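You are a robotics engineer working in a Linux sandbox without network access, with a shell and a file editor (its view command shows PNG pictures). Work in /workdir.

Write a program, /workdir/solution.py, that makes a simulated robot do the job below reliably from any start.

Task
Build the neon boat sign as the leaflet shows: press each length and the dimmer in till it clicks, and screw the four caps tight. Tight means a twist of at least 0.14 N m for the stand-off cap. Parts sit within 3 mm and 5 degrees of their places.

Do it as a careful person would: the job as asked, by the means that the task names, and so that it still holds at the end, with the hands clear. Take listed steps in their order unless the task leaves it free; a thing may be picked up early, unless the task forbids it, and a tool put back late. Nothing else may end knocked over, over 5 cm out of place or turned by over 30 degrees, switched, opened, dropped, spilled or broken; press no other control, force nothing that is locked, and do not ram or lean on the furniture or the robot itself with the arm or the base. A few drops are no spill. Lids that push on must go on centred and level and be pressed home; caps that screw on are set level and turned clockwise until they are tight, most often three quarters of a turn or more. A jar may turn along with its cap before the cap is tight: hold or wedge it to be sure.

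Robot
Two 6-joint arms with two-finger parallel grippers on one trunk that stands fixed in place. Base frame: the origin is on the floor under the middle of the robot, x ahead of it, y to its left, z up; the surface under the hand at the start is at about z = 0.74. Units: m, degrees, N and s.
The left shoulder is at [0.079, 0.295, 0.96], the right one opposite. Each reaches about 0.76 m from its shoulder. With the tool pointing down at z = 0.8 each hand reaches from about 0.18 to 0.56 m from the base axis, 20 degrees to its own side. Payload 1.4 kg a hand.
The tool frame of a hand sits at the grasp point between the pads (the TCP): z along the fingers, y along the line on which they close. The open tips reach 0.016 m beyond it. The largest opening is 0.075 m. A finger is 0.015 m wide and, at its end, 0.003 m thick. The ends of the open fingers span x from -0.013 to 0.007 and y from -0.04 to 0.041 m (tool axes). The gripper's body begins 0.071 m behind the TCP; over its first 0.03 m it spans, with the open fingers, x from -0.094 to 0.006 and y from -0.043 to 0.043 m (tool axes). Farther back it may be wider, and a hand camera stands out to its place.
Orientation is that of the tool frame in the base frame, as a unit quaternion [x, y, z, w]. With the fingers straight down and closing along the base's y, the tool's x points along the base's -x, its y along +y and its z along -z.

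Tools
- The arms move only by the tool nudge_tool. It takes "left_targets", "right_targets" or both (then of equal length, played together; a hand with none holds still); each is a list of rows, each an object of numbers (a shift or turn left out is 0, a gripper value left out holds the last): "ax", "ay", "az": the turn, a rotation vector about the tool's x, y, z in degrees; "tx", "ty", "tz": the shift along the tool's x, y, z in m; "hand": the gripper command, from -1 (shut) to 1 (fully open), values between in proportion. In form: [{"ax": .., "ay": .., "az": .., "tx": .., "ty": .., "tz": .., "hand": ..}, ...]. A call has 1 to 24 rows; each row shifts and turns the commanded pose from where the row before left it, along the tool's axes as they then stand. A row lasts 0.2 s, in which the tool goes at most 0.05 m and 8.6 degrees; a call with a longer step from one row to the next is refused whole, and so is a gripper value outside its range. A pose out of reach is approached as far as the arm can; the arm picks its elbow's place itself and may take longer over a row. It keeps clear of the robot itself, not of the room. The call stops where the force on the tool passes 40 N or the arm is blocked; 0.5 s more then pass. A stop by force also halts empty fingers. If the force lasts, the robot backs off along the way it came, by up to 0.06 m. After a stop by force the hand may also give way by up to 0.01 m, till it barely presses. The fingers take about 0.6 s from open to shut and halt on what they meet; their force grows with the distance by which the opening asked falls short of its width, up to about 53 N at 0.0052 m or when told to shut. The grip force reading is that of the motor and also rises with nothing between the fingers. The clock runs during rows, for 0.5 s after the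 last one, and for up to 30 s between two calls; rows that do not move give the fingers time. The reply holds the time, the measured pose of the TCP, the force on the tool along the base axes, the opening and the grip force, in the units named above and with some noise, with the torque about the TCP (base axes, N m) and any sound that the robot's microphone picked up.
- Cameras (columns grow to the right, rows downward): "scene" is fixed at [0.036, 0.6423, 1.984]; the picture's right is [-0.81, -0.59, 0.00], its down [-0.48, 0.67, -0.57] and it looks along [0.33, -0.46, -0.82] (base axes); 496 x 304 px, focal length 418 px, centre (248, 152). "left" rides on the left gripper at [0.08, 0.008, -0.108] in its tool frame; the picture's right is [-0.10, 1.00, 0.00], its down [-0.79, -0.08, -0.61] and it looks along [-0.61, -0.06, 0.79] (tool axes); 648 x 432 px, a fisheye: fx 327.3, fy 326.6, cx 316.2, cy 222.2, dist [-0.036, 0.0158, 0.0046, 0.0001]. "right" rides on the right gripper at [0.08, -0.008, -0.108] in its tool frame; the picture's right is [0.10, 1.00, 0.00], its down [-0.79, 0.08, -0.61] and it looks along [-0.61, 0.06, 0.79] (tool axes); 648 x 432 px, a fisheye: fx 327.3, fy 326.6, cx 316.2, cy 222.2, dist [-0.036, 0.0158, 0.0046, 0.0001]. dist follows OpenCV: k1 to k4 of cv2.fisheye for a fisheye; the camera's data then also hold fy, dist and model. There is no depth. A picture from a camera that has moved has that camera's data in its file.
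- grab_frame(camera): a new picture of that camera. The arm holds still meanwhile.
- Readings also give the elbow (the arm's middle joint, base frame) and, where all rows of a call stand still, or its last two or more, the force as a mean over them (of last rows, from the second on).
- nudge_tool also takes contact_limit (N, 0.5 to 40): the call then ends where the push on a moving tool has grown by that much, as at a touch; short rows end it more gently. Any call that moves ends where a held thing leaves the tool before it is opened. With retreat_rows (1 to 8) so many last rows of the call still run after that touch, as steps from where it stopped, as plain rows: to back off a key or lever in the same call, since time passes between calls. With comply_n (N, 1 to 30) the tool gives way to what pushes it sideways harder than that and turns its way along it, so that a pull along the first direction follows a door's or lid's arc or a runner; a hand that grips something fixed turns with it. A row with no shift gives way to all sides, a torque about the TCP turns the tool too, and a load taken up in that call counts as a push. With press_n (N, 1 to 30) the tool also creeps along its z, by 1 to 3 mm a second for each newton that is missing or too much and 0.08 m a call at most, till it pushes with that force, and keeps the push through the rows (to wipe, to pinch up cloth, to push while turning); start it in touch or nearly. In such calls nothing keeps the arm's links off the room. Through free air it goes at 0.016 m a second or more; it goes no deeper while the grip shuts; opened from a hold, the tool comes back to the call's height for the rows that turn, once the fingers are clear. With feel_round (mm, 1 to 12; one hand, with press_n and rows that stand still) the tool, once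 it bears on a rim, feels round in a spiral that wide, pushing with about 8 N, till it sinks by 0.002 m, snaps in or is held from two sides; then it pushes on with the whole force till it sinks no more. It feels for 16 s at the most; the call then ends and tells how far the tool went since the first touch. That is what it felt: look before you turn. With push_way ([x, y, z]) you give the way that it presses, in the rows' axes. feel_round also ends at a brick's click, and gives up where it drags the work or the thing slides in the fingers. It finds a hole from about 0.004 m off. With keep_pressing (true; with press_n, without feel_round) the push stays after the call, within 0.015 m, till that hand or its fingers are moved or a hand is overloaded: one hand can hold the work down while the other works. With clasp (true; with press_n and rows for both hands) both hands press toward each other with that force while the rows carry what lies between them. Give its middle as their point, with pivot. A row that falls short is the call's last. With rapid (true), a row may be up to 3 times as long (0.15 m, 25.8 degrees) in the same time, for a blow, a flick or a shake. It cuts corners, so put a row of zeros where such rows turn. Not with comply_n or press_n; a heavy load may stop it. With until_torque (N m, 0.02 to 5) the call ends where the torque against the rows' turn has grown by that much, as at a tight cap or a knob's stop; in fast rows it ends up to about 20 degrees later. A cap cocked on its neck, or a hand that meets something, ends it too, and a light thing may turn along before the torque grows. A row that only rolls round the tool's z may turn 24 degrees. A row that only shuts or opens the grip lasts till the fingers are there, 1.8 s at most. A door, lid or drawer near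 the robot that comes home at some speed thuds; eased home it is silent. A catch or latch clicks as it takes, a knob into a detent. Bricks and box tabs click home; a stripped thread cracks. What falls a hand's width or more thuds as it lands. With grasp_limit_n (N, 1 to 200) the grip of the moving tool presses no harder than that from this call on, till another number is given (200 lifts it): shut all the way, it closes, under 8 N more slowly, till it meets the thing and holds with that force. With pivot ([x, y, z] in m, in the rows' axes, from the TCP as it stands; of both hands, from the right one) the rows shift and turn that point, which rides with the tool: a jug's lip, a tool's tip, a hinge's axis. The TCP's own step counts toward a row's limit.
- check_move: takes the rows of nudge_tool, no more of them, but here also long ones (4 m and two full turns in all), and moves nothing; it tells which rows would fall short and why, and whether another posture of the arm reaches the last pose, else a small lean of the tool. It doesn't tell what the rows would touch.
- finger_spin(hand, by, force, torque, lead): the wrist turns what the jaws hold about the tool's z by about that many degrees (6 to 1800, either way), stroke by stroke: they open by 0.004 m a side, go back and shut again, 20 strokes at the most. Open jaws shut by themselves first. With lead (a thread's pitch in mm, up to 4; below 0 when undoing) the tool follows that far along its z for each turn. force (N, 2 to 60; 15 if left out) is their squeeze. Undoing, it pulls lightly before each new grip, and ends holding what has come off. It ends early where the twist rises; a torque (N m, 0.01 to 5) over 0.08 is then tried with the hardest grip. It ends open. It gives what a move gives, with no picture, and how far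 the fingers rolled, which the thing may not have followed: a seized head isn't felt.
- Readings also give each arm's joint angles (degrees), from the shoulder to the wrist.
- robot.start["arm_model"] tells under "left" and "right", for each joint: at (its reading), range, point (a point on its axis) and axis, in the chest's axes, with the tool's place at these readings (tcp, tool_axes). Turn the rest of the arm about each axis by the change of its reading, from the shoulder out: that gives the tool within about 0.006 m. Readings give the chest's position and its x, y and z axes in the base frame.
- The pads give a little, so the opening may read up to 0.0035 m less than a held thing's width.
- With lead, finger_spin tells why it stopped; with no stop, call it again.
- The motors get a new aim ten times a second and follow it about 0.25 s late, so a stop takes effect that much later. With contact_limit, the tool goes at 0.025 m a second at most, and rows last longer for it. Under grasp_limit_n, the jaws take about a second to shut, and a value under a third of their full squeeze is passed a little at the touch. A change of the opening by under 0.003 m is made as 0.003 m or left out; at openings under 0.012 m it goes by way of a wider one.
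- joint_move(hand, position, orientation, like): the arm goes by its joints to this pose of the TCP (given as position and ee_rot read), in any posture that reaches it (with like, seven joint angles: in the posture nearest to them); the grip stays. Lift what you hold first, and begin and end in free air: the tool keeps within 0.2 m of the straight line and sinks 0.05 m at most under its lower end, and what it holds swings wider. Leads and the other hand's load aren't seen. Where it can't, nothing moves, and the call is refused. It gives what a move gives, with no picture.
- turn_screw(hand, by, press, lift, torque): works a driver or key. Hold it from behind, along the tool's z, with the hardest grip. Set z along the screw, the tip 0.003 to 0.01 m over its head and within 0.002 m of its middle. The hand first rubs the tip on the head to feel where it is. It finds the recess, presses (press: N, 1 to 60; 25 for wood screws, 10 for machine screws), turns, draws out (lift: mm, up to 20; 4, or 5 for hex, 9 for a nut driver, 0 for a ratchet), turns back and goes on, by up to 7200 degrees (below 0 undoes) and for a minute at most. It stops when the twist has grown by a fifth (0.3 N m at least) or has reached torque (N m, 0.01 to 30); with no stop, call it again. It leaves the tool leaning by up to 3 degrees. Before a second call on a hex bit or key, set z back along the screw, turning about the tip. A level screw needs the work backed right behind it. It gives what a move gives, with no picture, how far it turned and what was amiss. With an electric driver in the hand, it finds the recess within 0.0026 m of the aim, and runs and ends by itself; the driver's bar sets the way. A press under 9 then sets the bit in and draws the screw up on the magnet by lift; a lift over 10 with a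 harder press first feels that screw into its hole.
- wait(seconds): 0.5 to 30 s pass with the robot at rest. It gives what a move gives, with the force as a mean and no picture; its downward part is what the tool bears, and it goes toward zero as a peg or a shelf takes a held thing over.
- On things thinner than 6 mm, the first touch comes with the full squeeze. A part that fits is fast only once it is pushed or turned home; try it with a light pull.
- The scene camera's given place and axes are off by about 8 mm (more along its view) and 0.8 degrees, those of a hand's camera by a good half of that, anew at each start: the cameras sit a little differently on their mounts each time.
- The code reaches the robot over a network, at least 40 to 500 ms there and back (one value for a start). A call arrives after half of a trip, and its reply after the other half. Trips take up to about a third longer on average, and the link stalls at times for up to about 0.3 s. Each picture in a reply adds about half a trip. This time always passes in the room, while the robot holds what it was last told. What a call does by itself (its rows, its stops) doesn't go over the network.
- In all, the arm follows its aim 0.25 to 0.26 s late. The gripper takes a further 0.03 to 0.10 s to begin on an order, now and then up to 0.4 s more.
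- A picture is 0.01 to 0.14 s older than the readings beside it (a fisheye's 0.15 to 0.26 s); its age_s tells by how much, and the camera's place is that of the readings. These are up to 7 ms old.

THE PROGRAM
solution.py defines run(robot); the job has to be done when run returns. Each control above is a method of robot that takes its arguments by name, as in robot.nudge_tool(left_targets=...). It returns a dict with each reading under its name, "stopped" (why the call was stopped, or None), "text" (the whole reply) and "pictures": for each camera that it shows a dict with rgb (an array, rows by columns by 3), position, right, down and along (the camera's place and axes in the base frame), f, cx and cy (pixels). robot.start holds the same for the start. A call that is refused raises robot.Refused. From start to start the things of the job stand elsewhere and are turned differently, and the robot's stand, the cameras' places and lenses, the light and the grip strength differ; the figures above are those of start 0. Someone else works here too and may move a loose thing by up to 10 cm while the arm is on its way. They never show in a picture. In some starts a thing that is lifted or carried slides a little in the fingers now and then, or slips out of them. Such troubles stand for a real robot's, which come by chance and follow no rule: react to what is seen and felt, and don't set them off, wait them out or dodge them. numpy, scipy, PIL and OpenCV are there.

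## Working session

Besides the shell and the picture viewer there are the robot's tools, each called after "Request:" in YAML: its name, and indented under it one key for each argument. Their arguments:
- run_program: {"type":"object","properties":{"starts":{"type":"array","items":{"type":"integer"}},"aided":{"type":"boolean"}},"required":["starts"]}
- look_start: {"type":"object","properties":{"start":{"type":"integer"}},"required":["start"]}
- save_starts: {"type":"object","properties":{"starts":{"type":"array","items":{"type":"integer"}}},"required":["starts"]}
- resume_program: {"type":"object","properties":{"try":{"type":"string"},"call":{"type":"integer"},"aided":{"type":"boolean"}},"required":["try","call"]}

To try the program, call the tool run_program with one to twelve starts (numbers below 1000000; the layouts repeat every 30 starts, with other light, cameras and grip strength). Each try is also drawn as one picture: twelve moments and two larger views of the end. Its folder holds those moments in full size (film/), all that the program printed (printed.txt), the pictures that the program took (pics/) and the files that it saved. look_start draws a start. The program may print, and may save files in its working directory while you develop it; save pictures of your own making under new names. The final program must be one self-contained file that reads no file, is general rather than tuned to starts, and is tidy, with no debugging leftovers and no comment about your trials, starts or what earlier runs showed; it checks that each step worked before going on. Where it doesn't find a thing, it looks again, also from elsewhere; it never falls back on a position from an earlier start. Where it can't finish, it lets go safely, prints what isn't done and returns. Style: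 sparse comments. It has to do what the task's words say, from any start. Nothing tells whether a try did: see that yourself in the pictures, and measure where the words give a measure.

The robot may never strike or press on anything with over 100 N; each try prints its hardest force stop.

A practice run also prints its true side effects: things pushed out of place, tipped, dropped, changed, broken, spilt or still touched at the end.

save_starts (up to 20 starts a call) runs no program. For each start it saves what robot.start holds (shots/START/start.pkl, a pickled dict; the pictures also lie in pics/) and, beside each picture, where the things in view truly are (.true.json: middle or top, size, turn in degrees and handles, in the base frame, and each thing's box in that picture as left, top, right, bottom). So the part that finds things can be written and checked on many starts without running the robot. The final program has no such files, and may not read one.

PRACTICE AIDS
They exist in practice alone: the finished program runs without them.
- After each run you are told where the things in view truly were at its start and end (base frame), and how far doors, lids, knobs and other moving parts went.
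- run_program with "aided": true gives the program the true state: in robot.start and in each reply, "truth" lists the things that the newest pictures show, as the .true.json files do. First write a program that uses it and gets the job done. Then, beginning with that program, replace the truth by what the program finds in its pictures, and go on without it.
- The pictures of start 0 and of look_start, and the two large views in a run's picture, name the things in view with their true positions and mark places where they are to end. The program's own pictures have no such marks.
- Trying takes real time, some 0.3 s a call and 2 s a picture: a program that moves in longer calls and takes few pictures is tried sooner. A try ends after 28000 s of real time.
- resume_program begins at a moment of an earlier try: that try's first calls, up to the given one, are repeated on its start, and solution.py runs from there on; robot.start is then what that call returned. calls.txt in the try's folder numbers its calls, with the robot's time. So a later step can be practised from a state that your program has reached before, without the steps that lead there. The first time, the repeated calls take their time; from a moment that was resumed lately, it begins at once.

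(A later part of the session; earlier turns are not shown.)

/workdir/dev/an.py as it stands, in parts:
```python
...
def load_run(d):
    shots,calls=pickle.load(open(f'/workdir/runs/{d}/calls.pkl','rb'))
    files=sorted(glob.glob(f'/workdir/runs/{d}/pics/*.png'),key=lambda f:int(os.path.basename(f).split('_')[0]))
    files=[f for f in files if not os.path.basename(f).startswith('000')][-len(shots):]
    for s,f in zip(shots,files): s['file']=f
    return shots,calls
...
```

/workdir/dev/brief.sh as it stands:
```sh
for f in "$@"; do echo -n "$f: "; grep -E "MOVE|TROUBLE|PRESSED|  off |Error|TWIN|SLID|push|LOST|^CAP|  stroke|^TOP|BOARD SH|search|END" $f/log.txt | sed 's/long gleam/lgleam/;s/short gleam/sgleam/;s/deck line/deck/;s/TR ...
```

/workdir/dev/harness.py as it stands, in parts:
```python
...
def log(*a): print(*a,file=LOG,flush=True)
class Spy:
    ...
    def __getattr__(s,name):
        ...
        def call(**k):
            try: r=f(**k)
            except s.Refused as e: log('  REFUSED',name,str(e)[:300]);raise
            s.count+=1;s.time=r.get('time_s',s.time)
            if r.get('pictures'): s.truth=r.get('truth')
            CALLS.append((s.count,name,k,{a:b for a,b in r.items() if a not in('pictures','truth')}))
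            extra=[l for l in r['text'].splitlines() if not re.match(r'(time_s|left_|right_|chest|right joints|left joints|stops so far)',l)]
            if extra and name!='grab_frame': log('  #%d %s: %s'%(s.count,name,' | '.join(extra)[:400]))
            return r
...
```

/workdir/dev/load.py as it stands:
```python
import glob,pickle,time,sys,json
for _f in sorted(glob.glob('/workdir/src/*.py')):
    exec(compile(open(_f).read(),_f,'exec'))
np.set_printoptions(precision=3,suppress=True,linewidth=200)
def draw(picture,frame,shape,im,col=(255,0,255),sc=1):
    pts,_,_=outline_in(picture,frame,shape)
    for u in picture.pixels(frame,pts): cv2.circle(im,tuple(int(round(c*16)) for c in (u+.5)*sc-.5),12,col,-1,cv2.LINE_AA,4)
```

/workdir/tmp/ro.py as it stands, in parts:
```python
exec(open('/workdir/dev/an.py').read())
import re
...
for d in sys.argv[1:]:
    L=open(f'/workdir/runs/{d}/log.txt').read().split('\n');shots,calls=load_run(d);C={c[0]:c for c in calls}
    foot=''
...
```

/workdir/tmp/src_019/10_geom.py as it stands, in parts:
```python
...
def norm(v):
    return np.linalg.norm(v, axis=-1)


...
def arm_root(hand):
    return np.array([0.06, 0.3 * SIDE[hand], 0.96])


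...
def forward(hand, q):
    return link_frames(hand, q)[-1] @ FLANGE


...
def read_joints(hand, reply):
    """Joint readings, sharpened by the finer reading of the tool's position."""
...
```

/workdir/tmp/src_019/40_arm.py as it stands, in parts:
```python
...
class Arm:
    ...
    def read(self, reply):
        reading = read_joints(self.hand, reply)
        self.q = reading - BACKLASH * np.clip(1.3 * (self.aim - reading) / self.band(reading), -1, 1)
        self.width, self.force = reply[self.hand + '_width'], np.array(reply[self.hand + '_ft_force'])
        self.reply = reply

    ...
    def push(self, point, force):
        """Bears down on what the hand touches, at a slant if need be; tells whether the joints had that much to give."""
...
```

```bash
cd /workdir; for s in 1 12 28; do echo == $s; sed -n '/MOVE mainsail/,/TROUBLE/p' runs/020_start$s/log.txt | grep -v "ways\|spot\|close\|  board\|  hold" | cut -c1-200; done; echo == 10;  sed -n '/MOVE mainsail right/,/  end/p' runs/020_start10/log.txt | grep -v "ways\|spot\|close\|  board\|  hold" | cut -c1-200
```

```text
== 1
MOVE mainsail right cost 1.4 seat None from [0.45 0.07 0.74] to [-0.    0.04] hold [-2.74  8.04 19.56] tilt 24 t 1027.9 call 667
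  grip miss [-0.71  0.47  0.41 -0.82 -0.19  0.23]
  hover miss [ 0.44  0.76  1.05 -1.11  0.44  0.24] worst 1.0
  off [0.64 0.61 0.64 0.61 0.59 0.61 0.58 0.59 3.38 5.49 3.64 5.25] F [-1.1  0.3  2.8] [([0.399, -0.205, 0.78], -174.0, 1)]
    push 13 of 42 slant [0. 0.] F [3.4 1.7 9.6] lead [0.11 2.31 2.04 3.28 2.02 0.14] w 11.0 False
    push 19 of 42 slant [0. 0.] F [-0.2  0.9 16.8] lead [-0.13  4.32  2.96  3.76  3.49  0.07] w 11.0 False
    push 26 of 42 slant [0. 0.] F [-1.4 -0.3 23.1] lead [0.02 6.03 3.76 4.94 4.83 0.14] w 11.0 False
    push 34 of 42 slant [0. 0.] F [ 0.7 -0.2 27.9] lead [0.12 7.23 5.15 6.18 6.35 0.22] w 11.0 False
  PRESSED mainsail False short 0.0
  off [ 0.5   0.27  0.46  0.27  0.14  0.17  0.11  0.11 -0.74  1.73 -0.38  1.57] F [-1.4  0.2  5.9] [([0.399, -0.204, 0.777], -174.0, 1)]
  end 1062.0
TOP mainsail right 0.075 [-13.5   -8.75] cost 0.0 tilt 0 t 1062.0 call 693
  touch [ 1.65 -0.12 -0.34] F [-0.7 -0.3  5.8]
    push 13 of 40 slant [0. 0.] F [ 0.  -0.3 11.1] lead [-0.07  3.12  1.62 -2.91  0.12 -0.1 ] w 75.0 False
    push 19 of 40 slant [0. 0.] F [ 2.6  0.4 18.7] lead [-0.14  4.57  2.37 -4.26  0.37 -0.31] w 75.0 False
    push 26 of 40 slant [0. 0.] F [ 2.   0.6 24.8] lead [-0.01  6.31  3.22 -5.95  0.52 -0.23] w 75.0 False
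    push 34 of 40 slant [0. 0.] F [ 1.6  0.3 30.9] lead [ 0.02  7.8   3.97 -7.87  0.49 -0.3 ] w 75.0 False
  PRESSED mainsail False
TOP mainsail right 0 [-19.5  31.5] cost 0.0 tilt 0 t 1074.8 call 703
  touch [ 1.22  0.79 -0.89] F [-2.2 -0.6  2.1]
    push 13 of 40 slant [0. 0.] F [ 5.   1.6 11.8] lead [-0.1   3.1   1.65 -2.73  0.27 -0.13] w 0.0 False
    push 19 of 40 slant [0. 0.] F [ 3.5  0.5 17.4] lead [-0.03  4.56  2.41 -4.01  0.28 -0.27] w 0.0 False
    push 26 of 40 slant [0. 0.] F [ 2.6  0.3 24.1] lead [-0.03  6.32  3.14 -5.69  0.29 -0.36] w 0.0 False
    push 34 of 40 slant [0. 0.] F [ 1.2  0.1 30.7] lead [ 0.08  7.83  4.06 -7.54  0.5  -0.49] w 0.0 False
  PRESSED mainsail False
TOP mainsail right 0 [ -7.5 -49. ] cost 0.0 tilt 0 t 1086.2 call 713
  touch [ 2.1   0.57 -0.35] F [-2.9  0.5  5.1]
    push 13 of 40 slant [0. 0.] F [-0.8 -0.2 10.3] lead [-0.01  3.07  1.63 -2.89  0.23 -0.1 ] w 0.0 False
    push 19 of 40 slant [0. 0.] F [ 0.   0.2 17.2] lead [-0.23  4.58  2.42 -4.42  0.53 -0.06] w 0.0 False
    push 26 of 40 slant [0. 0.] F [-0.9 -1.  24.2] lead [ 0.02  6.36  3.28 -6.13  0.76 -0.07] w 0.0 False
    push 34 of 40 slant [0. 0.] F [-1.1 -0.5 30.7] lead [ 0.07  7.8   3.97 -8.08  0.91 -0.09] w 0.0 False
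  PRESSED mainsail False
TROUBLE the mainsail does not click 
== 12
MOVE mainsail left cost 1.3 seat None from [0.47 0.35 0.74] to [-0.    0.04] hold [-2.74  8.04 19.56] tilt 24 t 662.9 call 347
  grip miss [-1.8   0.06 -0.95 -1.24  0.3  -0.05]
  hover miss [ 1.31  0.34  0.34 -2.19 -0.22  0.07] worst 2.2
  off [0.07 0.23 0.09 0.21 0.13 0.13 0.15 0.17 3.03 3.25 2.59 2.3 ] F [-11.1   7.3   2. ] [([0.519, 0.054, 0.778], -93.0, 2)]
    push 13 of 27 slant [0. 0.] F [-6.2  5.6  9.9] lead [-0.06  3.86  3.96  0.26 -1.66  0.04] w 10.9 False
    push 19 of 27 slant [0. 0.] F [-7.6  4.5 16.4] lead [ 0.06  6.42  4.17  1.44 -2.49 -0.12] w 10.9 False
    push 26 of 27 slant [0. 0.] F [-3.1  3.2 23.7] lead [ 0.08  9.46  4.54  2.41 -3.78 -0.3 ] w 10.9 False
    push 34 of 30 slant [ 0.2 -0.2] F [-6.   5.3 28.5] lead [-1.04  9.75  4.4  -9.43 -6.6  -2.51] w 10.9 False
  PRESSED mainsail False short 0.0
  off [ 0.07  0.42  0.13  0.42 -0.1  -0.07 -0.05  0.01 -0.19  2.29  0.05  1.9 ] F [ 9.1 -5.8  6.5] [([0.519, 0.055, 0.777], -92.0, 1)]
  end 713.0
TOP mainsail left 0.075 [-13.5   -8.75] cost 0.8 tilt 24 t 713.0 call 377
  touch [-0.05 -0.88 -0.01] F [-0.6  0.6  4.4]
    push 13 of 28 slant [0. 0.] F [ 1.6 -1.1 11.4] lead [0.03 4.51 2.26 1.86 2.45 0.02] w 74.5 False
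    push 19 of 28 slant [0. 0.] F [ 2.1 -1.  17.9] lead [-0.06  6.65  3.37  2.63  3.7   0.14] w 74.5 False
    push 26 of 28 slant [0. 0.] F [ 1.2 -1.8 25.1] lead [0.31 9.02 4.45 3.37 4.53 0.32] w 74.5 False
    push 34 of 32 slant [ 0.25 -0.1 ] F [-4.1  1.3 30.7] lead [ 0.49  9.83  3.82 -8.24  6.35  1.91] w 74.5 False
  PRESSED mainsail False
TOP mainsail left 0 [-19.5  31.5] cost 0.6 tilt 24 t 731.7 call 387
  touch [ 1.28 -0.24 -0.54] F [-3.5  1.8  2.9]
    push 13 of 26 slant [0. 0.] F [-2.6  1.3 10.1] lead [-0.08  4.82  2.64  4.02  0.38  0.11] w 0.0 False
    push 19 of 26 slant [0. 0.] F [ 3.7 -1.4 18.5] lead [0.06 7.14 3.86 5.73 0.39 0.26] w 0.0 False
    push 26 of 26 slant [0. 0.] F [-4.6  2.3 24.2] lead [0.15 9.46 5.39 7.36 0.55 0.32] w 0.0 False
    push 34 of 31 slant [ 0.35 -0.2 ] F [-6.4  4.1 31.5] lead [-0.48  9.87  4.06 -8.55 -0.07 -0.3 ] w 0.0 False
  PRESSED mainsail False
TOP mainsail left 0 [ -7.5 -49. ] cost 0.2 tilt 12 t 749.5 call 397
  touch [ 0.72 -1.09 -0.09] F [-2.3  0.6  3.4]
    push 13 of 30 slant [0. 0.] F [-2.3  1.5 10.5] lead [-0.1   4.12  2.14  0.08  0.08 -0.15] w 0.0 False
    push 19 of 30 slant [0. 0.] F [ 5.1 -2.7 18.9] lead [-0.01  6.2   3.16  0.06  0.01 -0.08] w 0.0 False
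    push 26 of 30 slant [0. 0.] F [-0.8  0.9 23.5] lead [ 0.15  8.48  4.11 -0.17 -0.12 -0.13] w 0.0 False
    push 34 of 33 slant [ 0.15 -0.1 ] F [-5.4  2.6 29.7] lead [-0.16  9.26  4.55 -9.   -0.33 -0.63] w 0.0 False
  PRESSED mainsail False
TROUBLE the mainsail does not click 
== 28
MOVE mainsail left cost 1.2 seat None from [0.48 0.25 0.74] to [-0.    0.04] hold [-4.79 10.91 18.5 ] tilt 0 t 636.3 call 385
  grip miss [ 1.17 -0.42  0.43  0.24 -0.12  0.13]
  hover miss [ 0.96 -0.63  1.12 -0.27  0.84 -0.19] worst 1.1
  off [0.61 0.98 0.67 0.98 0.98 0.99 1.03 1.08 3.87 5.52 4.21 5.61] F [-1.4  1.6  3.3] [([0.34, -0.026, 0.781], 99.0, 1)]
    push 13 of 34 slant [0. 0.] F [0.6 0.  9.7] lead [ 0.17  3.21  2.01 -0.15 -2.99  0.07] w 11.0 False
    push 19 of 34 slant [0. 0.] F [ 1.9 -3.1 18.2] lead [-0.07  5.56  2.83 -1.   -4.4   0.23] w 11.0 False
    push 26 of 34 slant [0. 0.] F [ 2.4 -2.8 23.9] lead [-0.2   7.63  3.65 -1.59 -5.87  0.05] w 11.0 False
    push 34 of 34 slant [ 0.   -0.05] F [ 1.6 -2.2 30.2] lead [-0.05  9.15  4.71 -4.34 -8.62  0.59] w 11.0 False
  PRESSED mainsail False short 0.0
  off [ 0.19  0.35  0.22  0.35  0.1   0.12  0.12  0.16 -0.98  1.07 -0.52  1.25] F [0.5 0.9 4. ] [([0.341, -0.027, 0.777], 99.0, 1)]
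  end 679.0
TOP mainsail left 0.075 [-13.5   -8.75] cost 0.2 tilt 12 t 679.0 call 413
  touch [1.07 0.71 0.04] F [-3.2  2.9  4.9]
    push 13 of 32 slant [0. 0.] F [-2.1  3.3 10.1] lead [-0.2   3.98  2.13  0.17  0.26  0.02] w 74.9 False
    push 19 of 32 slant [0. 0.] F [-1.4  1.2 16.3] lead [0.24 5.87 3.11 0.16 0.19 0.12] w 74.9 False
    push 26 of 32 slant [0. 0.] F [-1.5 -0.2 24.2] lead [-0.11  8.08  3.95  0.2   0.29  0.15] w 74.9 False
    push 34 of 34 slant [ 0.05 -0.15] F [-3.9  3.2 31.2] lead [-0.5   9.24  4.67 -7.42 -1.55 -0.04] w 74.9 False
  PRESSED mainsail False
TOP mainsail right 0 [-19.5  31.5] cost 0.0 tilt 0 t 694.0 call 423
  touch [ 0.05  2.28 -0.45] F [-1.  -2.6  4.2]
    push 13 of 41 slant [0. 0.] F [ 0.3  0.2 11.2] lead [ 0.01  2.91  1.59 -2.87  0.62 -0.17] w 0.0 False
    push 19 of 41 slant [0. 0.] F [-0.3 -0.3 16.9] lead [-0.05  4.31  2.34 -4.44  1.01 -0.16] w 0.0 False
    push 26 of 41 slant [0. 0.] F [ 1.9  1.1 25.5] lead [-0.07  6.03  2.84 -6.07  1.38 -0.26] w 0.0 False
    push 34 of 40 slant [0. 0.] F [ 0.6  2.6 31.1] lead [-0.03  7.39  4.   -8.29  1.8  -0.35] w 0.0 False
  PRESSED mainsail False
TOP mainsail right 0 [ -7.5 -49. ] cost 0.0 tilt 0 t 716.5 call 435
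  touch [ 0.63  0.49 -0.81] F [-0.6 -0.3  6.1]
    push 13 of 34 slant [0. 0.] F [-3.  -2.3 10.2] lead [-0.09  3.59  1.78 -2.79 -0.5  -0.25] w 0.0 False
    push 19 of 34 slant [0. 0.] F [-0.7 -0.9 16.5] lead [ 0.    5.38  2.65 -4.39 -0.86 -0.55] w 0.0 False
    push 26 of 34 slant [0. 0.] F [ 1.8  1.5 23.2] lead [-0.16  7.34  3.68 -6.05 -1.03 -0.84] w 0.0 False
    push 34 of 34 slant [0. 0.] F [ 0.9  0.3 30.4] lead [ 0.11  9.29  4.5  -8.02 -1.42 -0.83] w 0.0 False
  PRESSED mainsail False
TROUBLE the mainsail does not click 
== 10
MOVE mainsail right cost 0.8 seat None from [0.34 0.12 0.74] to [-0.    0.04] hold [-0.31  4.64 19.4 ] tilt 12 t 821.0 call 468
  grip miss [-1.04  0.16  1.33 -0.74 -1.12  0.14]
  hover miss [ 0.47  0.99  3.61 -2.81 -1.22 -0.01] worst 1.4
  off [-0.27 -0.03 -0.24 -0.06 -0.42 -0.4  -0.4  -0.37  3.05  4.9   2.72  3.6 ] F [-4.9 -2.   1.2] [([0.522, -0.132, 0.779], -89.0, 3)]
    push 13 of 29 slant [0. 0.] F [4.2 1.3 9.6] lead [-0.07  4.14  2.24  0.43 -0.1  -0.03] w 10.9 False
  #488 nudge_tool: heard: snap
    push 19 of 29 slant [0. 0.] F [ 3.8  2.5 17.4] lead [ 0.    6.34  2.95  0.88 -0.14 -0.26] w 11.2 True
  PRESSED mainsail True short 0.0
  end 864.7
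```

```bash
cd /workdir; cat > tmp/tr.py <<'E'
exec(open('/workdir/dev/an.py').read())
d,name=sys.argv[1:3];shots,calls=load_run(d);last=None
for i,s in enumerate(shots):
    t=s['truth'];t=t['things'] if isinstance(t,dict) else t or []
    v=[(x['centre'],x['yaw'],x.get('tilt'),x.get('size')) for x in t if name in x['name'] and (x['centre'][2]>.76)]
    if v and v!=last: print(i,s['call'],v);last=v
E
python3 tmp/tr.py 020_start1 mainsail | head -20; python3 tmp/tr.py 020_start12 mainsail | head; python3 tmp/tr.py 020_start10 mainsail|head; python3 tmp/tr.py 020_start1 hull | head -20; python3 - <<'E'
exec(open('/workdir/dev/an.py').read())
shots,calls=load_run('020_start1')
t=shots[-1]['truth'];print(type(t), t if not isinstance(t,dict) else {k:(v if k!='things' else v[:2]) for k,v in t.items()})
import collections,re
c=collections.Counter()
for d in (1,10,12,28):
    shots,calls=load_run('020_start%d'%d)
    for k in calls:
        for l in k[3]['text'].splitlines():
            if not re.match(r'(time_s|left_|right_|chest|right joints|left joints|stops so far)',l): c[k[1]+': '+re.sub(r'[-\d.]+','#',l)[:110]]+=1
for a,b in c.most_common(): print(b,a)
E
```

```text
224 677 [([0.442, 0.083, 0.791], -20.0, 1, [0.072, 0.107, 0.015])]
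225 680 [([0.408, -0.204, 0.798], -175.0, 4, [0.072, 0.107, 0.015])]
226 682 [([0.404, -0.203, 0.79], -174.0, 2, [0.072, 0.107, 0.015])]
227 684 [([0.399, -0.205, 0.78], -174.0, 1, [0.072, 0.107, 0.015])]
228 690 [([0.399, -0.204, 0.777], -174.0, 1, [0.072, 0.107, 0.015])]
229 695 [([0.4, -0.204, 0.777], -174.0, 2, [0.072, 0.107, 0.015])]
397 1392 [([0.399, -0.204, 0.777], -174.0, 2, [0.072, 0.107, 0.015])]
106 356 [([0.471, 0.355, 0.786], -171.0, 0, [0.072, 0.107, 0.015])]
107 358 [([0.524, 0.045, 0.804], -94.0, 2, [0.072, 0.107, 0.015])]
108 361 [([0.522, 0.053, 0.79], -94.0, 2, [0.072, 0.107, 0.015])]
109 368 [([0.519, 0.054, 0.778], -93.0, 2, [0.072, 0.107, 0.015])]
110 374 [([0.519, 0.055, 0.777], -92.0, 1, [0.072, 0.107, 0.015])]
111 379 [([0.519, 0.055, 0.777], -93.0, 2, [0.072, 0.107, 0.015])]
114 411 [([0.519, 0.055, 0.777], -92.0, 2, [0.072, 0.107, 0.015])]
322 1111 [([0.519, 0.055, 0.777], -93.0, 2, [0.072, 0.107, 0.015])]
332 1172 [([0.519, 0.055, 0.777], -92.0, 2, [0.072, 0.107, 0.015])]
334 1189 [([0.519, 0.055, 0.777], -93.0, 2, [0.072, 0.107, 0.015])]
134 462 [([0.701, 0.146, 0.789], -143.0, 0, [0.072, 0.107, 0.015])]
135 464 [([0.354, 0.116, 0.763], -91.0, 1, [0.072, 0.107, 0.015])]
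138 480 [([0.351, 0.122, 0.787], -92.0, 0, [0.072, 0.107, 0.015])]
139 482 [([0.523, -0.14, 0.785], -90.0, 1, [0.072, 0.107, 0.015])]
140 484 [([0.525, -0.131, 0.789], -89.0, 4, [0.072, 0.107, 0.015])]
141 486 [([0.522, -0.132, 0.779], -89.0, 3, [0.072, 0.107, 0.015])]
142 494 [([0.522, -0.132, 0.776], -89.0, 0, [0.072, 0.107, 0.015])]
228 823 [([0.519, -0.132, 0.787], -90.0, 4, [0.072, 0.107, 0.015])]
229 825 [([0.51, -0.234, 0.776], -109.0, 0, [0.072, 0.107, 0.015])]
230 831 [([0.49, -0.241, 0.776], -115.0, 0, [0.072, 0.107, 0.015])]
42 118 [([0.206, 0.146, 0.79], 87.0, 4, [0.173, 0.04, 0.015])]
46 132 [([0.351, 0.342, 0.786], 151.0, 1, [0.173, 0.04, 0.015])]
47 134 [([0.446, -0.113, 0.796], -175.0, 2, [0.173, 0.04, 0.015])]
48 137 [([0.453, -0.108, 0.794], -174.0, 3, [0.173, 0.04, 0.015])]
49 144 [([0.45, -0.107, 0.783], -175.0, 3, [0.173, 0.04, 0.015])]
50 150 [([0.45, -0.105, 0.78], -175.0, 3, [0.173, 0.04, 0.015])]
51 154 [([0.456, -0.111, 0.799], -174.0, 3, [0.173, 0.04, 0.015])]
52 161 [([0.453, -0.106, 0.782], -174.0, 6, [0.173, 0.04, 0.015])]
53 167 [([0.453, -0.104, 0.78], -175.0, 3, [0.173, 0.04, 0.015])]
54 174 [([0.45, -0.102, 0.779], -174.0, 3, [0.173, 0.04, 0.015])]
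139 392 [([0.447, -0.103, 0.777], -174.0, 0, [0.173, 0.04, 0.015])]
392 1344 [([0.446, -0.102, 0.777], -174.0, 0, [0.173, 0.04, 0.015])]
395 1372 [([0.446, -0.103, 0.777], -174.0, 0, [0.173, 0.04, 0.015])]
397 1392 [([0.446, -0.102, 0.777], -174.0, 0, [0.173, 0.04, 0.015])]
<class 'list'> [{'name': 'sign backboard', 'centre': [0.392, -0.168, 0.758], 'size': [0.36, 0.27, 0.036], 'yaw': -174.0, 'tilt': 0, 'foot_top_z': [0.74, 0.776]}, {'name': 'neon wave', 'centre': [0.451, -0.054, 0.776], 'size': [0.121, 0.022, 0.015], 'yaw': 7.0, 'tilt': 0, 'foot_top_z': [0.768, 0.783]}, {'name': 'neon wave', 'centre': [0.312, -0.068, 0.776], 'size': [0.121, 0.022, 0.015], 'yaw': 6.0, 'tilt': 0, 'foot_top_z': [0.768, 0.783]}, {'name': 'neon hull', 'centre': [0.446, -0.102, 0.777], 'size': [0.173, 0.04, 0.015], 'yaw': -174.0, 'tilt': 0, 'foot_top_z': [0.769, 0.785]}, {'name': 'neon deck line', 'centre': [0.626, 0.129, 0.748], 'size': [0.104, 0.012, 0.015], 'yaw': 1.0, 'tilt': 0, 'foot_top_z': [0.74, 0.755]}, {'name': 'neon mast', 'centre': [0.457, -0.21, 0.776], 'size': [0.012, 0.14, 0.015], 'yaw': 6.0, 'tilt': 0, 'foot_top_z': [0.768, 0.783]}, {'name': 'neon pennant', 'centre': [0.216, 0.325, 0.746], 'size': [0.036, 0.012, 0.015], 'yaw': 75.0, 'tilt': 90, 'foot_top_z': [0.74, 0.752]}, {'name': 'neon mainsail', 'centre': [0.399, -0.204, 0.777], 'size': [0.072, 0.107, 0.015], 'yaw': -174.0, 'tilt': 2, 'foot_top_z': [0.768, 0.786]}, {'name': 'neon jib', 'centre': [0.508, -0.187, 0.776], 'size': [0.064, 0.097, 0.015], 'yaw': -174.0, 'tilt': 0, 'foot_top_z': [0.768, 0.783]}, {'name': 'neon sun', 'centre': [0.287, -0.198, 0.776], 'size': [0.092, 0.046, 0.015], 'yaw': -174.0, 'tilt': 0, 'foot_top_z': [0.768, 0.783]}, {'name': 'neon horizon', 'centre': [0.283, -0.158, 0.776], 'size': [0.112, 0.012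, 0.015], 'yaw': 6.0, 'tilt': 0, 'foot_top_z': [0.768, 0.783]}, {'name': 'long neon gleam', 'centre': [0.28, -0.13, 0.776], 'size': [0.072, 0.012, 0.015], 'yaw': 6.0, 'tilt': 0, 'foot_top_z': [0.768, 0.783]}, {'name': 'short neon gleam', 'centre': [0.277, -0.102, 0.776], 'size': [0.04, 0.012, 0.015], 'yaw': 7.0, 'tilt': 0, 'foot_top_z': [0.768, 0.783]}, {'name': 'neon gull', 'centre': [0.351, -0.274, 0.776], 'size': [0.055, 0.025, 0.015], 'yaw': -174.0, 'tilt': 0, 'foot_top_z': [0.768, 0.783]}, {'name': 'neon gull', 'centre': [0.289, -0.254, 0.776], 'size': [0.055, 0.025, 0.015], 'yaw': -175.0, 'tilt': 0, 'foot_top_z': [0.768, 0.783]}, {'name': 'dimmer', 'centre': [0.548, -0.21, 0.779], 'size': [0.026, 0.05, 0.021], 'yaw': 6.0, 'tilt': 0, 'foot_top_z': [0.768, 0.789]}]
1462 grab_frame: taken
47 nudge_tool: heard: snap
12 nudge_tool: stopped in row # (right hand): the torque grew by the amount asked; the commanded pose is now the measured one
9 nudge_tool: left hand out of reach, approached as far as the arm can: row # (row #: the arm would meet the robot's body; s
4 nudge_tool: stopped in row # (left hand): the torque grew by the amount asked; the commanded pose is now the measured one
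2 nudge_tool: stopped in row # (right hand): the arm was blocked (hand on something outside); the commanded pose is now the 
2 nudge_tool: stopped in row # (right hand): the force on the tool passed its limit at # N (the readings are from after the 
1 nudge_tool: stopped in row # (right hand): the held thing left the tool; the commanded pose is now the measured one
1 nudge_tool: stopped in row # (right hand): the arm was blocked; the commanded pose is now the measured one
1 nudge_tool: stopped in row # (left hand): the arm was blocked (hand on something outside); the commanded pose is now the m
1 nudge_tool: right hand out of reach, approached as far as the arm can: row # (row #: the arm would meet the robot's body; 
```

```bash
cd /workdir; cat > tmp/tr2.py <<'E'
exec(open('/workdir/dev/an.py').read())
import re
for d in sys.argv[1:]:
    shots,calls=load_run(d);L=open(f'/workdir/runs/{d}/log.txt').read().split('\n')
    for i,l in enumerate(L):
        if l.startswith('TOP'):
            name=re.match(r'TOP (.*?) (left|right)',l)[1];c=int(l.split()[-1]);s=[s for s in shots if s['call']>c][0]
            key={'long gleam':'long','short gleam':'short'}.get(name,name)
            res=[m for m in L[i:i+16] if 'PRESSED' in m][:1];push=[m.split()[1] for m in L[i:i+16] if ' push ' in m]
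            print(d[2:],l[4:l.index('cost')],[(x['foot_top_z'],x['tilt']) for x in s['truth'] if key in x['name'] and x['centre'][2]>.76],[m[8:30] for m in L[i:i+6] if 'touch' in m],res and res[0].split()[-1],push[:4])
E
python3 tmp/tr2.py 020_start{1,10,12,28} 017_start{0,3,4} 2>&1 | cut -c1-220
```

```text
0_start1 mainsail right 0.075 [-13.5   -8.75]  [([0.768, 0.786], 2)] ['[ 1.65 -0.12 -0.34] F '] False ['13', '19', '26', '34']
0_start1 mainsail right 0 [-19.5  31.5]  [([0.768, 0.786], 2)] ['[ 1.22  0.79 -0.89] F '] False ['13', '19', '26', '34']
0_start1 mainsail right 0 [ -7.5 -49. ]  [([0.768, 0.786], 2)] ['[ 2.1   0.57 -0.35] F '] False ['13', '19', '26', '34']
0_start1 long gleam right 0.046 [0. 0.]  [([0.769, 0.785], 0)] ['[1.38 1.24 1.08] F [-0'] True ['13', '19', '26']
0_start1 short gleam right 0.0258 [0. 0.]  [([0.769, 0.785], 0)] ['[0.84 1.28 0.89] F [-0'] True ['13', '19']
0_start10 gull right 0.0262 [0. 1.]  [([0.768, 0.783], 0)] ['[-0.04 -0.91  2.1 ] F '] False ['13', '19', '26', '34']
0_start10 gull right 0 [-14.6   1. ]  [([0.768, 0.783], 0)] ['[-0.9  -1.01 -0.96] F '] False ['13', '19', '26', '34']
0_start10 gull right 0 [14.6  1. ]  [([0.768, 0.783], 0)] ['[-0.03 -2.37  0.67] F '] False ['13', '19', '26', '34']
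0_start10 gull right 0.0262 [0. 1.]  [([0.769, 0.785], 0), ([0.768, 0.783], 0)] ['[ 0.19 -0.94  0.4 ] F '] True ['13', '19', '26', '34']
0_start12 mainsail left 0.075 [-13.5   -8.75]  [([0.768, 0.786], 2)] ['[-0.05 -0.88 -0.01] F '] False ['13', '19', '26', '34']
0_start12 mainsail left 0 [-19.5  31.5]  [([0.768, 0.786], 2)] ['[ 1.28 -0.24 -0.54] F '] False ['13', '19', '26', '34']
0_start12 mainsail left 0 [ -7.5 -49. ]  [([0.768, 0.786], 2)] ['[ 0.72 -1.09 -0.09] F '] False ['13', '19', '26', '34']
0_start12 gull right 0.0262 [0. 1.]  [([0.769, 0.785], 0), ([0.768, 0.783], 0)] ['[ 1.86 -2.98 -0.82] F '] False ['13', '13']
0_start12 gull left 0 [-14.6   1. ]  [([0.769, 0.785], 0), ([0.768, 0.783], 0)] ['[-1.27  1.21  0.07] F '] False ['13', '13']
0_start12 gull right 0 [14.6  1. ]  [([0.769, 0.785], 0), ([0.768, 0.783], 0)] ['[-0.63  7.15 -4.33] F '] False ['13']
0_start28 mainsail left 0.075 [-13.5   -8.75]  [([0.768, 0.786], 2)] ['[1.07 0.71 0.04] F [-3'] False ['13', '19', '26', '34']
0_start28 mainsail right 0 [-19.5  31.5]  [([0.768, 0.786], 2)] ['[ 0.05  2.28 -0.45] F '] False ['13', '19', '26', '34']
0_start28 mainsail right 0 [ -7.5 -49. ]  [([0.768, 0.785], 1)] ['[ 0.63  0.49 -0.81] F '] False ['13', '19', '26', '34']
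0_start28 sun left 0.056999999999999995 [0.  6.7]  [([0.769, 0.785], 0)] ['[ 2.15 -0.09  1.22] F '] True ['13', '19']
0_start28 dimmer right 0.032999999999999995 [0. 0.]  [([0.769, 0.79], 0)] ['[0.91 0.48 0.44] F [-1'] True ['13', '19', '26']
7_start4 gull right 0.0262 [0. 1.]  [([0.768, 0.783], 0), ([0.769, 0.785], 0)] ['[ 0.85 -0.5   0.35] F '] False ['13', '13']
7_start4 gull right 0 [-14.6   1. ]  [([0.768, 0.783], 0), ([0.769, 0.785], 0)] ['[-0.7   0.71  0.53] F '] True ['13', '19']
7_start4 dimmer left 0.032999999999999995 [0. 0.]  [([0.769, 0.79], 0)] ['[-0.54 -0.8   0.29] F '] True ['13', '19']
```

```bash
cd /workdir; for s in 12; do sed -n '/MOVE gull right cost 3.4/,/TROUBLE/p' runs/020_start$s/log.txt | grep -v "ways\|spot\|close\|  hold" | cut -c1-200; done;
```

```text
MOVE gull right cost 3.4 seat None from [ 0.37 -0.19  0.74] to [0.05 0.1 ] hold [-6.   -4.13 22.49] tilt 33 t 1516.7 call 774
  grip miss [-0.86 -0.7  -1.08 -0.18  0.88 -0.55]
  board 238 366 0.67 [-0.01  0.25 -0.95  0.1  -0.19  0.01] sd [0.22 0.14 0.18]
  board 239 366 0.67 [ 0.2   0.07  0.09  0.03  0.07 -0.08] sd [0.22 0.14 0.18]
  hover miss [ 0.79 -1.12  2.06  1.26  0.53  0.3 ] worst 1.4
  board 240 352 0.64 [-0.06 -0.61 -0.74  0.01 -0.01  0.08] sd [0.22 0.13 0.18]
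  off [-0.24 -0.25 -0.26 -0.26  0.28  0.16  0.26  0.18  6.67  7.69  6.76  7.38] F [-7.3 -4.5  3.3] [([0.582, -0.002, 0.783], -92.0, 1), ([0.552, -0.062, 0.776], -93.0, 0)]
  board 241 352 0.65 [-0.44  0.14  0.54 -0.04  0.08  0.02] sd [0.21 0.13 0.17]
  hover miss [ 0.17 -0.65 -0.67  0.55  0.82  1.47] worst 1.6
  board 242 338 0.63 [ 0.03 -0.73 -0.47 -0.1  -0.11  0.07] sd [0.21 0.13 0.16]
  off [-2.13 -2.14 -2.15 -2.16  2.28  2.12  2.25  2.15  7.96  8.34  7.9   8.13] F [-5.6 -3.2  3.8] [([0.584, 0.001, 0.784], -93.0, 1), ([0.552, -0.062, 0.776], -93.0, 0)]
  board 243 354 0.63 [-0.44  0.69  1.95  0.08  0.09 -0.07] sd [0.22 0.13 0.17]
  hover miss [-0.33 -0.62  0.97  1.83  0.74  0.44] worst 1.5
  board 244 345 0.64 [ 1.05  0.22 -1.62 -0.1  -0.04 -0.11] sd [0.22 0.12 0.17]
  off [ 2.28  2.24  2.25  2.23 -1.55 -1.7  -1.58 -1.67  4.19  6.19  4.5   5.72] F [-4.5 -2.4  2.8] [([0.58, -0.004, 0.78], -92.0, 2), ([0.552, -0.062, 0.776], -93.0, 0)]
    push 13 of 18 slant [0. 0.] F [ 5.2  2.8 11.1] lead [-0.24  4.84  2.79  7.66 -1.19  0.17] w 10.9 False
  #812 nudge_tool: stopped in row 3 (right hand): the arm was blocked; the commanded pose is now the measured one
  PRESSED gull False short 2.0
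  board 245 335 0.62 [ 0.09 -0.82 -0.18  0.02 -0.05  0.08] sd [0.22 0.12 0.17]
  off [ 0.97  0.92  0.97  0.94 -1.26 -1.21 -1.25 -1.22  1.48  3.54  1.8   3.05] F [-11.2  -6.3   1.1] [([0.581, -0.003, 0.778], -92.0, 2), ([0.552, -0.062, 0.776], -93.0, 0)]
  end 1583.1
TOP gull right 0.0262 [0. 1.] cost 1.6 tilt 33 t 1583.1 call 817
  board 246 194 0.76 [-1.71  2.01 -0.74  0.7  -0.01 -0.05] sd [0.23 0.23 0.16]
  touch [ 1.86 -2.98 -0.82] F [-6.  -4.2  2.1]
    push 13 of 20 slant [0. 0.] F [ 4.6  3.  12.3] lead [-0.15  4.79  3.54  5.84  2.19  0.16] w 26.0 False
  #826 nudge_tool: stopped in row 3 (right hand): the arm was blocked (hand on something outside); the commanded pose is now the measured one
  PRESSED gull False
TOP gull left 0 [-14.6   1. ] cost 1.5 tilt 33 t 1602.9 call 828
  board 247 229 0.77 [-3.3   0.73 -1.35  0.38  0.15  0.31] sd [0.18 0.23 0.15]
  BOARD SHIFTED
  touch [-1.27  1.21  0.07] F [-11.3   5.9   7.6]
    push 13 of 19 slant [0. 0.] F [-9.5  3.1 13.6] lead [0.14 5.02 3.55 6.1  0.94 0.19] w 0.0 False
  #837 nudge_tool: stopped in row 3 (left hand): the arm was blocked (hand on something outside); the commanded pose is now the measured one
  PRESSED gull False
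TOP gull right 0 [14.6  1. ] cost 1.4 tilt 33 t 1629.3 call 839
  board 248 233 0.62 [ 6.32  1.37 -2.45  0.13 -0.08 -0.52] sd [0.15 0.19 0.17]
  BOARD SHIFTED
  touch [-0.63  7.15 -4.33] F [-2.  -1.2  3. ]
    push 13 of 16 slant [0. 0.] F [ 4.3  4.5 13.1] lead [ 0.29  4.51  2.35 10.39  0.27  0.44] w 0.0 False
  #850 nudge_tool: stopped in row 3 (right hand): the arm was blocked (hand on something outside); the commanded pose is now the measured one
  PRESSED gull False
TROUBLE the gull does not click 
```

```bash
cd /workdir; grep -B3 -h "PRESSED.*False" runs/020_start{1,10,12,28}/log.txt runs/017*/log.txt | grep -v "^--" | awk '/push 34/{skip=1} /PRESSED/{if(!skip)print buf $0; buf="";skip=0;next} {buf=buf substr($0,1,170) "\n"}' | grep -v "hold\|board\|touch"; cat > tmp/pu.py <<'E'
exec(open('/workdir/dev/an.py').read())
for d in sys.argv[1:]:
    shots,calls=load_run(d)
    for i,c in enumerate(calls):
        if 'blocked' in (c[3]['stopped'] or ''):
            h='left' if 'left_targets' in c[2] else 'right';q0=read_joints(h,calls[i-1][3]);q1=read_joints(h,c[3])
            print(d,c[0],h,q0.round(1),(q1-q0).round(1),len(c[2][h+'_targets']),c[3]['stopped'][:60],c[3][h+'_ft_force'],'R %.2f'%norm((forward(h,q0)[:3,3]-arm_root(h))[:2]))
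E
python3 tmp/pu.py 020_start{1,10,12,28} 017_start{0,3,4}
```

```text
  off [ 2.52  2.53  2.52  2.53 -0.5  -0.25 -0.46 -0.29  5.59  4.54  5.42  4.71] F [-1.8  3.5  3.1] []
    push 13 of 29 slant [0. 0.] F [ 0.3 -0.3 10. ] lead [-0.01  4.01  2.07  0.3   1.34  0.06] w 11.0 False
  #950 nudge_tool: left hand out of reach, approached as far as the arm can: row 1 (row 1: the arm would meet the robot's body; short by 0.012 m and 2.0 degrees)
  PRESSED long gleam False short 0.0
  off [ 2.8   2.84  2.82 -0.39 -1.05 -0.72  5.76  7.28  6.52] F [-2.7  4.   2.7] []
    push 13 of 32 slant [0. 0.] F [ 3.2 -6.3 13.2] lead [-0.2   3.74  1.7  -1.05  2.86 -0.28] w 11.0 False
  #1011 nudge_tool: left hand out of reach, approached as far as the arm can: row 1 (row 1: the arm would meet the robot's body; short by 0.01 m and 1.0 degrees)
  PRESSED short gleam False short 1.4
  off [ 2.28  2.24  2.25  2.23 -1.55 -1.7  -1.58 -1.67  4.19  6.19  4.5   5.72] F [-4.5 -2.4  2.8] [([0.58, -0.004, 0.78], -92.0, 2), ([0.552, -0.062, 0.776], -93.0, 0)]
    push 13 of 18 slant [0. 0.] F [ 5.2  2.8 11.1] lead [-0.24  4.84  2.79  7.66 -1.19  0.17] w 10.9 False
  #812 nudge_tool: stopped in row 3 (right hand): the arm was blocked; the commanded pose is now the measured one
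  PRESSED gull False short 2.0
    push 13 of 20 slant [0. 0.] F [ 4.6  3.  12.3] lead [-0.15  4.79  3.54  5.84  2.19  0.16] w 26.0 False
  #826 nudge_tool: stopped in row 3 (right hand): the arm was blocked (hand on something outside); the commanded pose is now the measured one
  PRESSED gull False
    push 13 of 19 slant [0. 0.] F [-9.5  3.1 13.6] lead [0.14 5.02 3.55 6.1  0.94 0.19] w 0.0 False
  #837 nudge_tool: stopped in row 3 (left hand): the arm was blocked (hand on something outside); the commanded pose is now the measured one
  PRESSED gull False
    push 13 of 16 slant [0. 0.] F [ 4.3  4.5 13.1] lead [ 0.29  4.51  2.35 10.39  0.27  0.44] w 0.0 False
  #850 nudge_tool: stopped in row 3 (right hand): the arm was blocked (hand on something outside); the commanded pose is now the measured one
  PRESSED gull False
  off [-0.04 -0.98 -0.51  1.41  1.42  1.41  3.37  2.91  3.14] F [-0.7  1.9  4.2] [([0.34, -0.176, 0.783], 98.0, 0)]
  #1004 nudge_tool: right hand out of reach, approached as far as the arm can: row 2 (row 2: the arm would meet the robot's body; short by 0.003 m and 1.0 degrees)
  PRESSED dimmer False short 0.0
  off [ 0.89  0.84  0.93  0.9  -0.66 -0.34 -0.59 -0.4   0.68  2.8   0.94  2.23] F [-9.6 -3.   1.8] [([0.569, -0.16, 0.776], -92.0, 0), ([0.597, -0.102, 0.778], -91.0, 2)]
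    push 13 of 21 slant [0. 0.] F [ 5.6  2.1 11. ] lead [-0.25  4.77  3.03  5.95 -1.95 -0.14] w 10.9 False
  #92 nudge_tool: stopped in row 3 (right hand): the arm was blocked; the commanded pose is now the measured one
  PRESSED gull False short 0.7
  truth [([0.569, -0.16, 0.776], -92.0, 0), ([0.598, -0.102, 0.777], -92.0, 0)]
    push 13 of 19 slant [0. 0.] F [-0.1  0.1 11. ] lead [-0.05  4.83  3.01  6.39  1.18  0.05] w 25.8 False
  #106 nudge_tool: stopped in row 3 (right hand): the arm was blocked (hand on something outside); the commanded pose is now the measured one
  PRESSED gull False
    push 19 of 27 slant [0. 0.] F [ 2.7 -3.6 21.6] lead [-0.14  6.6   3.41  2.53  0.06  0.01] w 25.2 False
    push 26 of 28 slant [0. 0.] F [ 1.7 -1.3 29.2] lead [ 0.13  9.14  4.91  3.23 -0.   -0.01] w 25.2 False
  #149 nudge_tool: stopped in row 4 (left hand): the arm was blocked (hand on something outside); the commanded pose is now the measured one
  PRESSED dimmer False short 1.1
020_start12 812 right [ 28.5  64.  -38.   31.4  14.5 -22.9] [ 0.1 -0.5  0.3 -0.7  0.1 -0.1] 3 stopped in row 3 (right hand): the arm was blocked; the comm [-3.6, -2.1, 3.8] R 0.60
020_start12 826 right [ 32.7  66.2 -44.3  38.5 -15.4  30. ] [ 0.  -0.6  0.5 -0.6 -0.3  0.1] 3 stopped in row 3 (right hand): the arm was blocked (hand on  [-4.1, -3.7, 3.0] R 0.60
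020_start12 837 left [-28.1  65.8 -42.4  36.8  -2.    2.4] [-0.1  0.2 -1.2  0.5 -0.1 -0.1] 3 stopped in row 3 (left hand): the arm was blocked (hand on s [0.8, 0.9, 4.2] R 0.59
020_start12 850 right [ 27.8  60.  -27.4  19.9   0.4   1.6] [-0.3  0.4 -0.1 -2.   0.4 -0.1] 3 stopped in row 3 (right hand): the arm was blocked (hand on  [-1.4, -0.8, 1.6] R 0.60
017_start4 92 right [ 18.6  58.5 -27.5  30.3  17.7 -33.1] [-0.1 -0.3  0.  -0.3  0.3  0. ] 3 stopped in row 3 (right hand): the arm was blocked; the comm [-0.6, -0.9, 3.0] R 0.57
017_start4 106 right [ 22.5  56.1 -24.3  27.  -12.   23.4] [-0.  -0.3 -0.1 -0.3 -0.2  0. ] 3 stopped in row 3 (right hand): the arm was blocked (hand on  [-1.3, -0.5, 4.5] R 0.57
017_start4 118 right [ 22.4  56.2 -23.3  23.5  -4.    7.6] [ 0.3 -0.5  0.1 -0.7 -0.1 -0. ] 3 stopped in row 3 (right hand): the arm was blocked (hand on  [-2.5, -0.9, 4.6] R 0.57
017_start4 149 left [-22.1  63.1 -37.5  48.1   4.7 -22. ] [-0.  -1.  -0.1  0.1 -0.  -0. ] 7 stopped in row 4 (left hand): the arm was blocked (hand on s [-4.4, 1.9, 3.6] R 0.53
```

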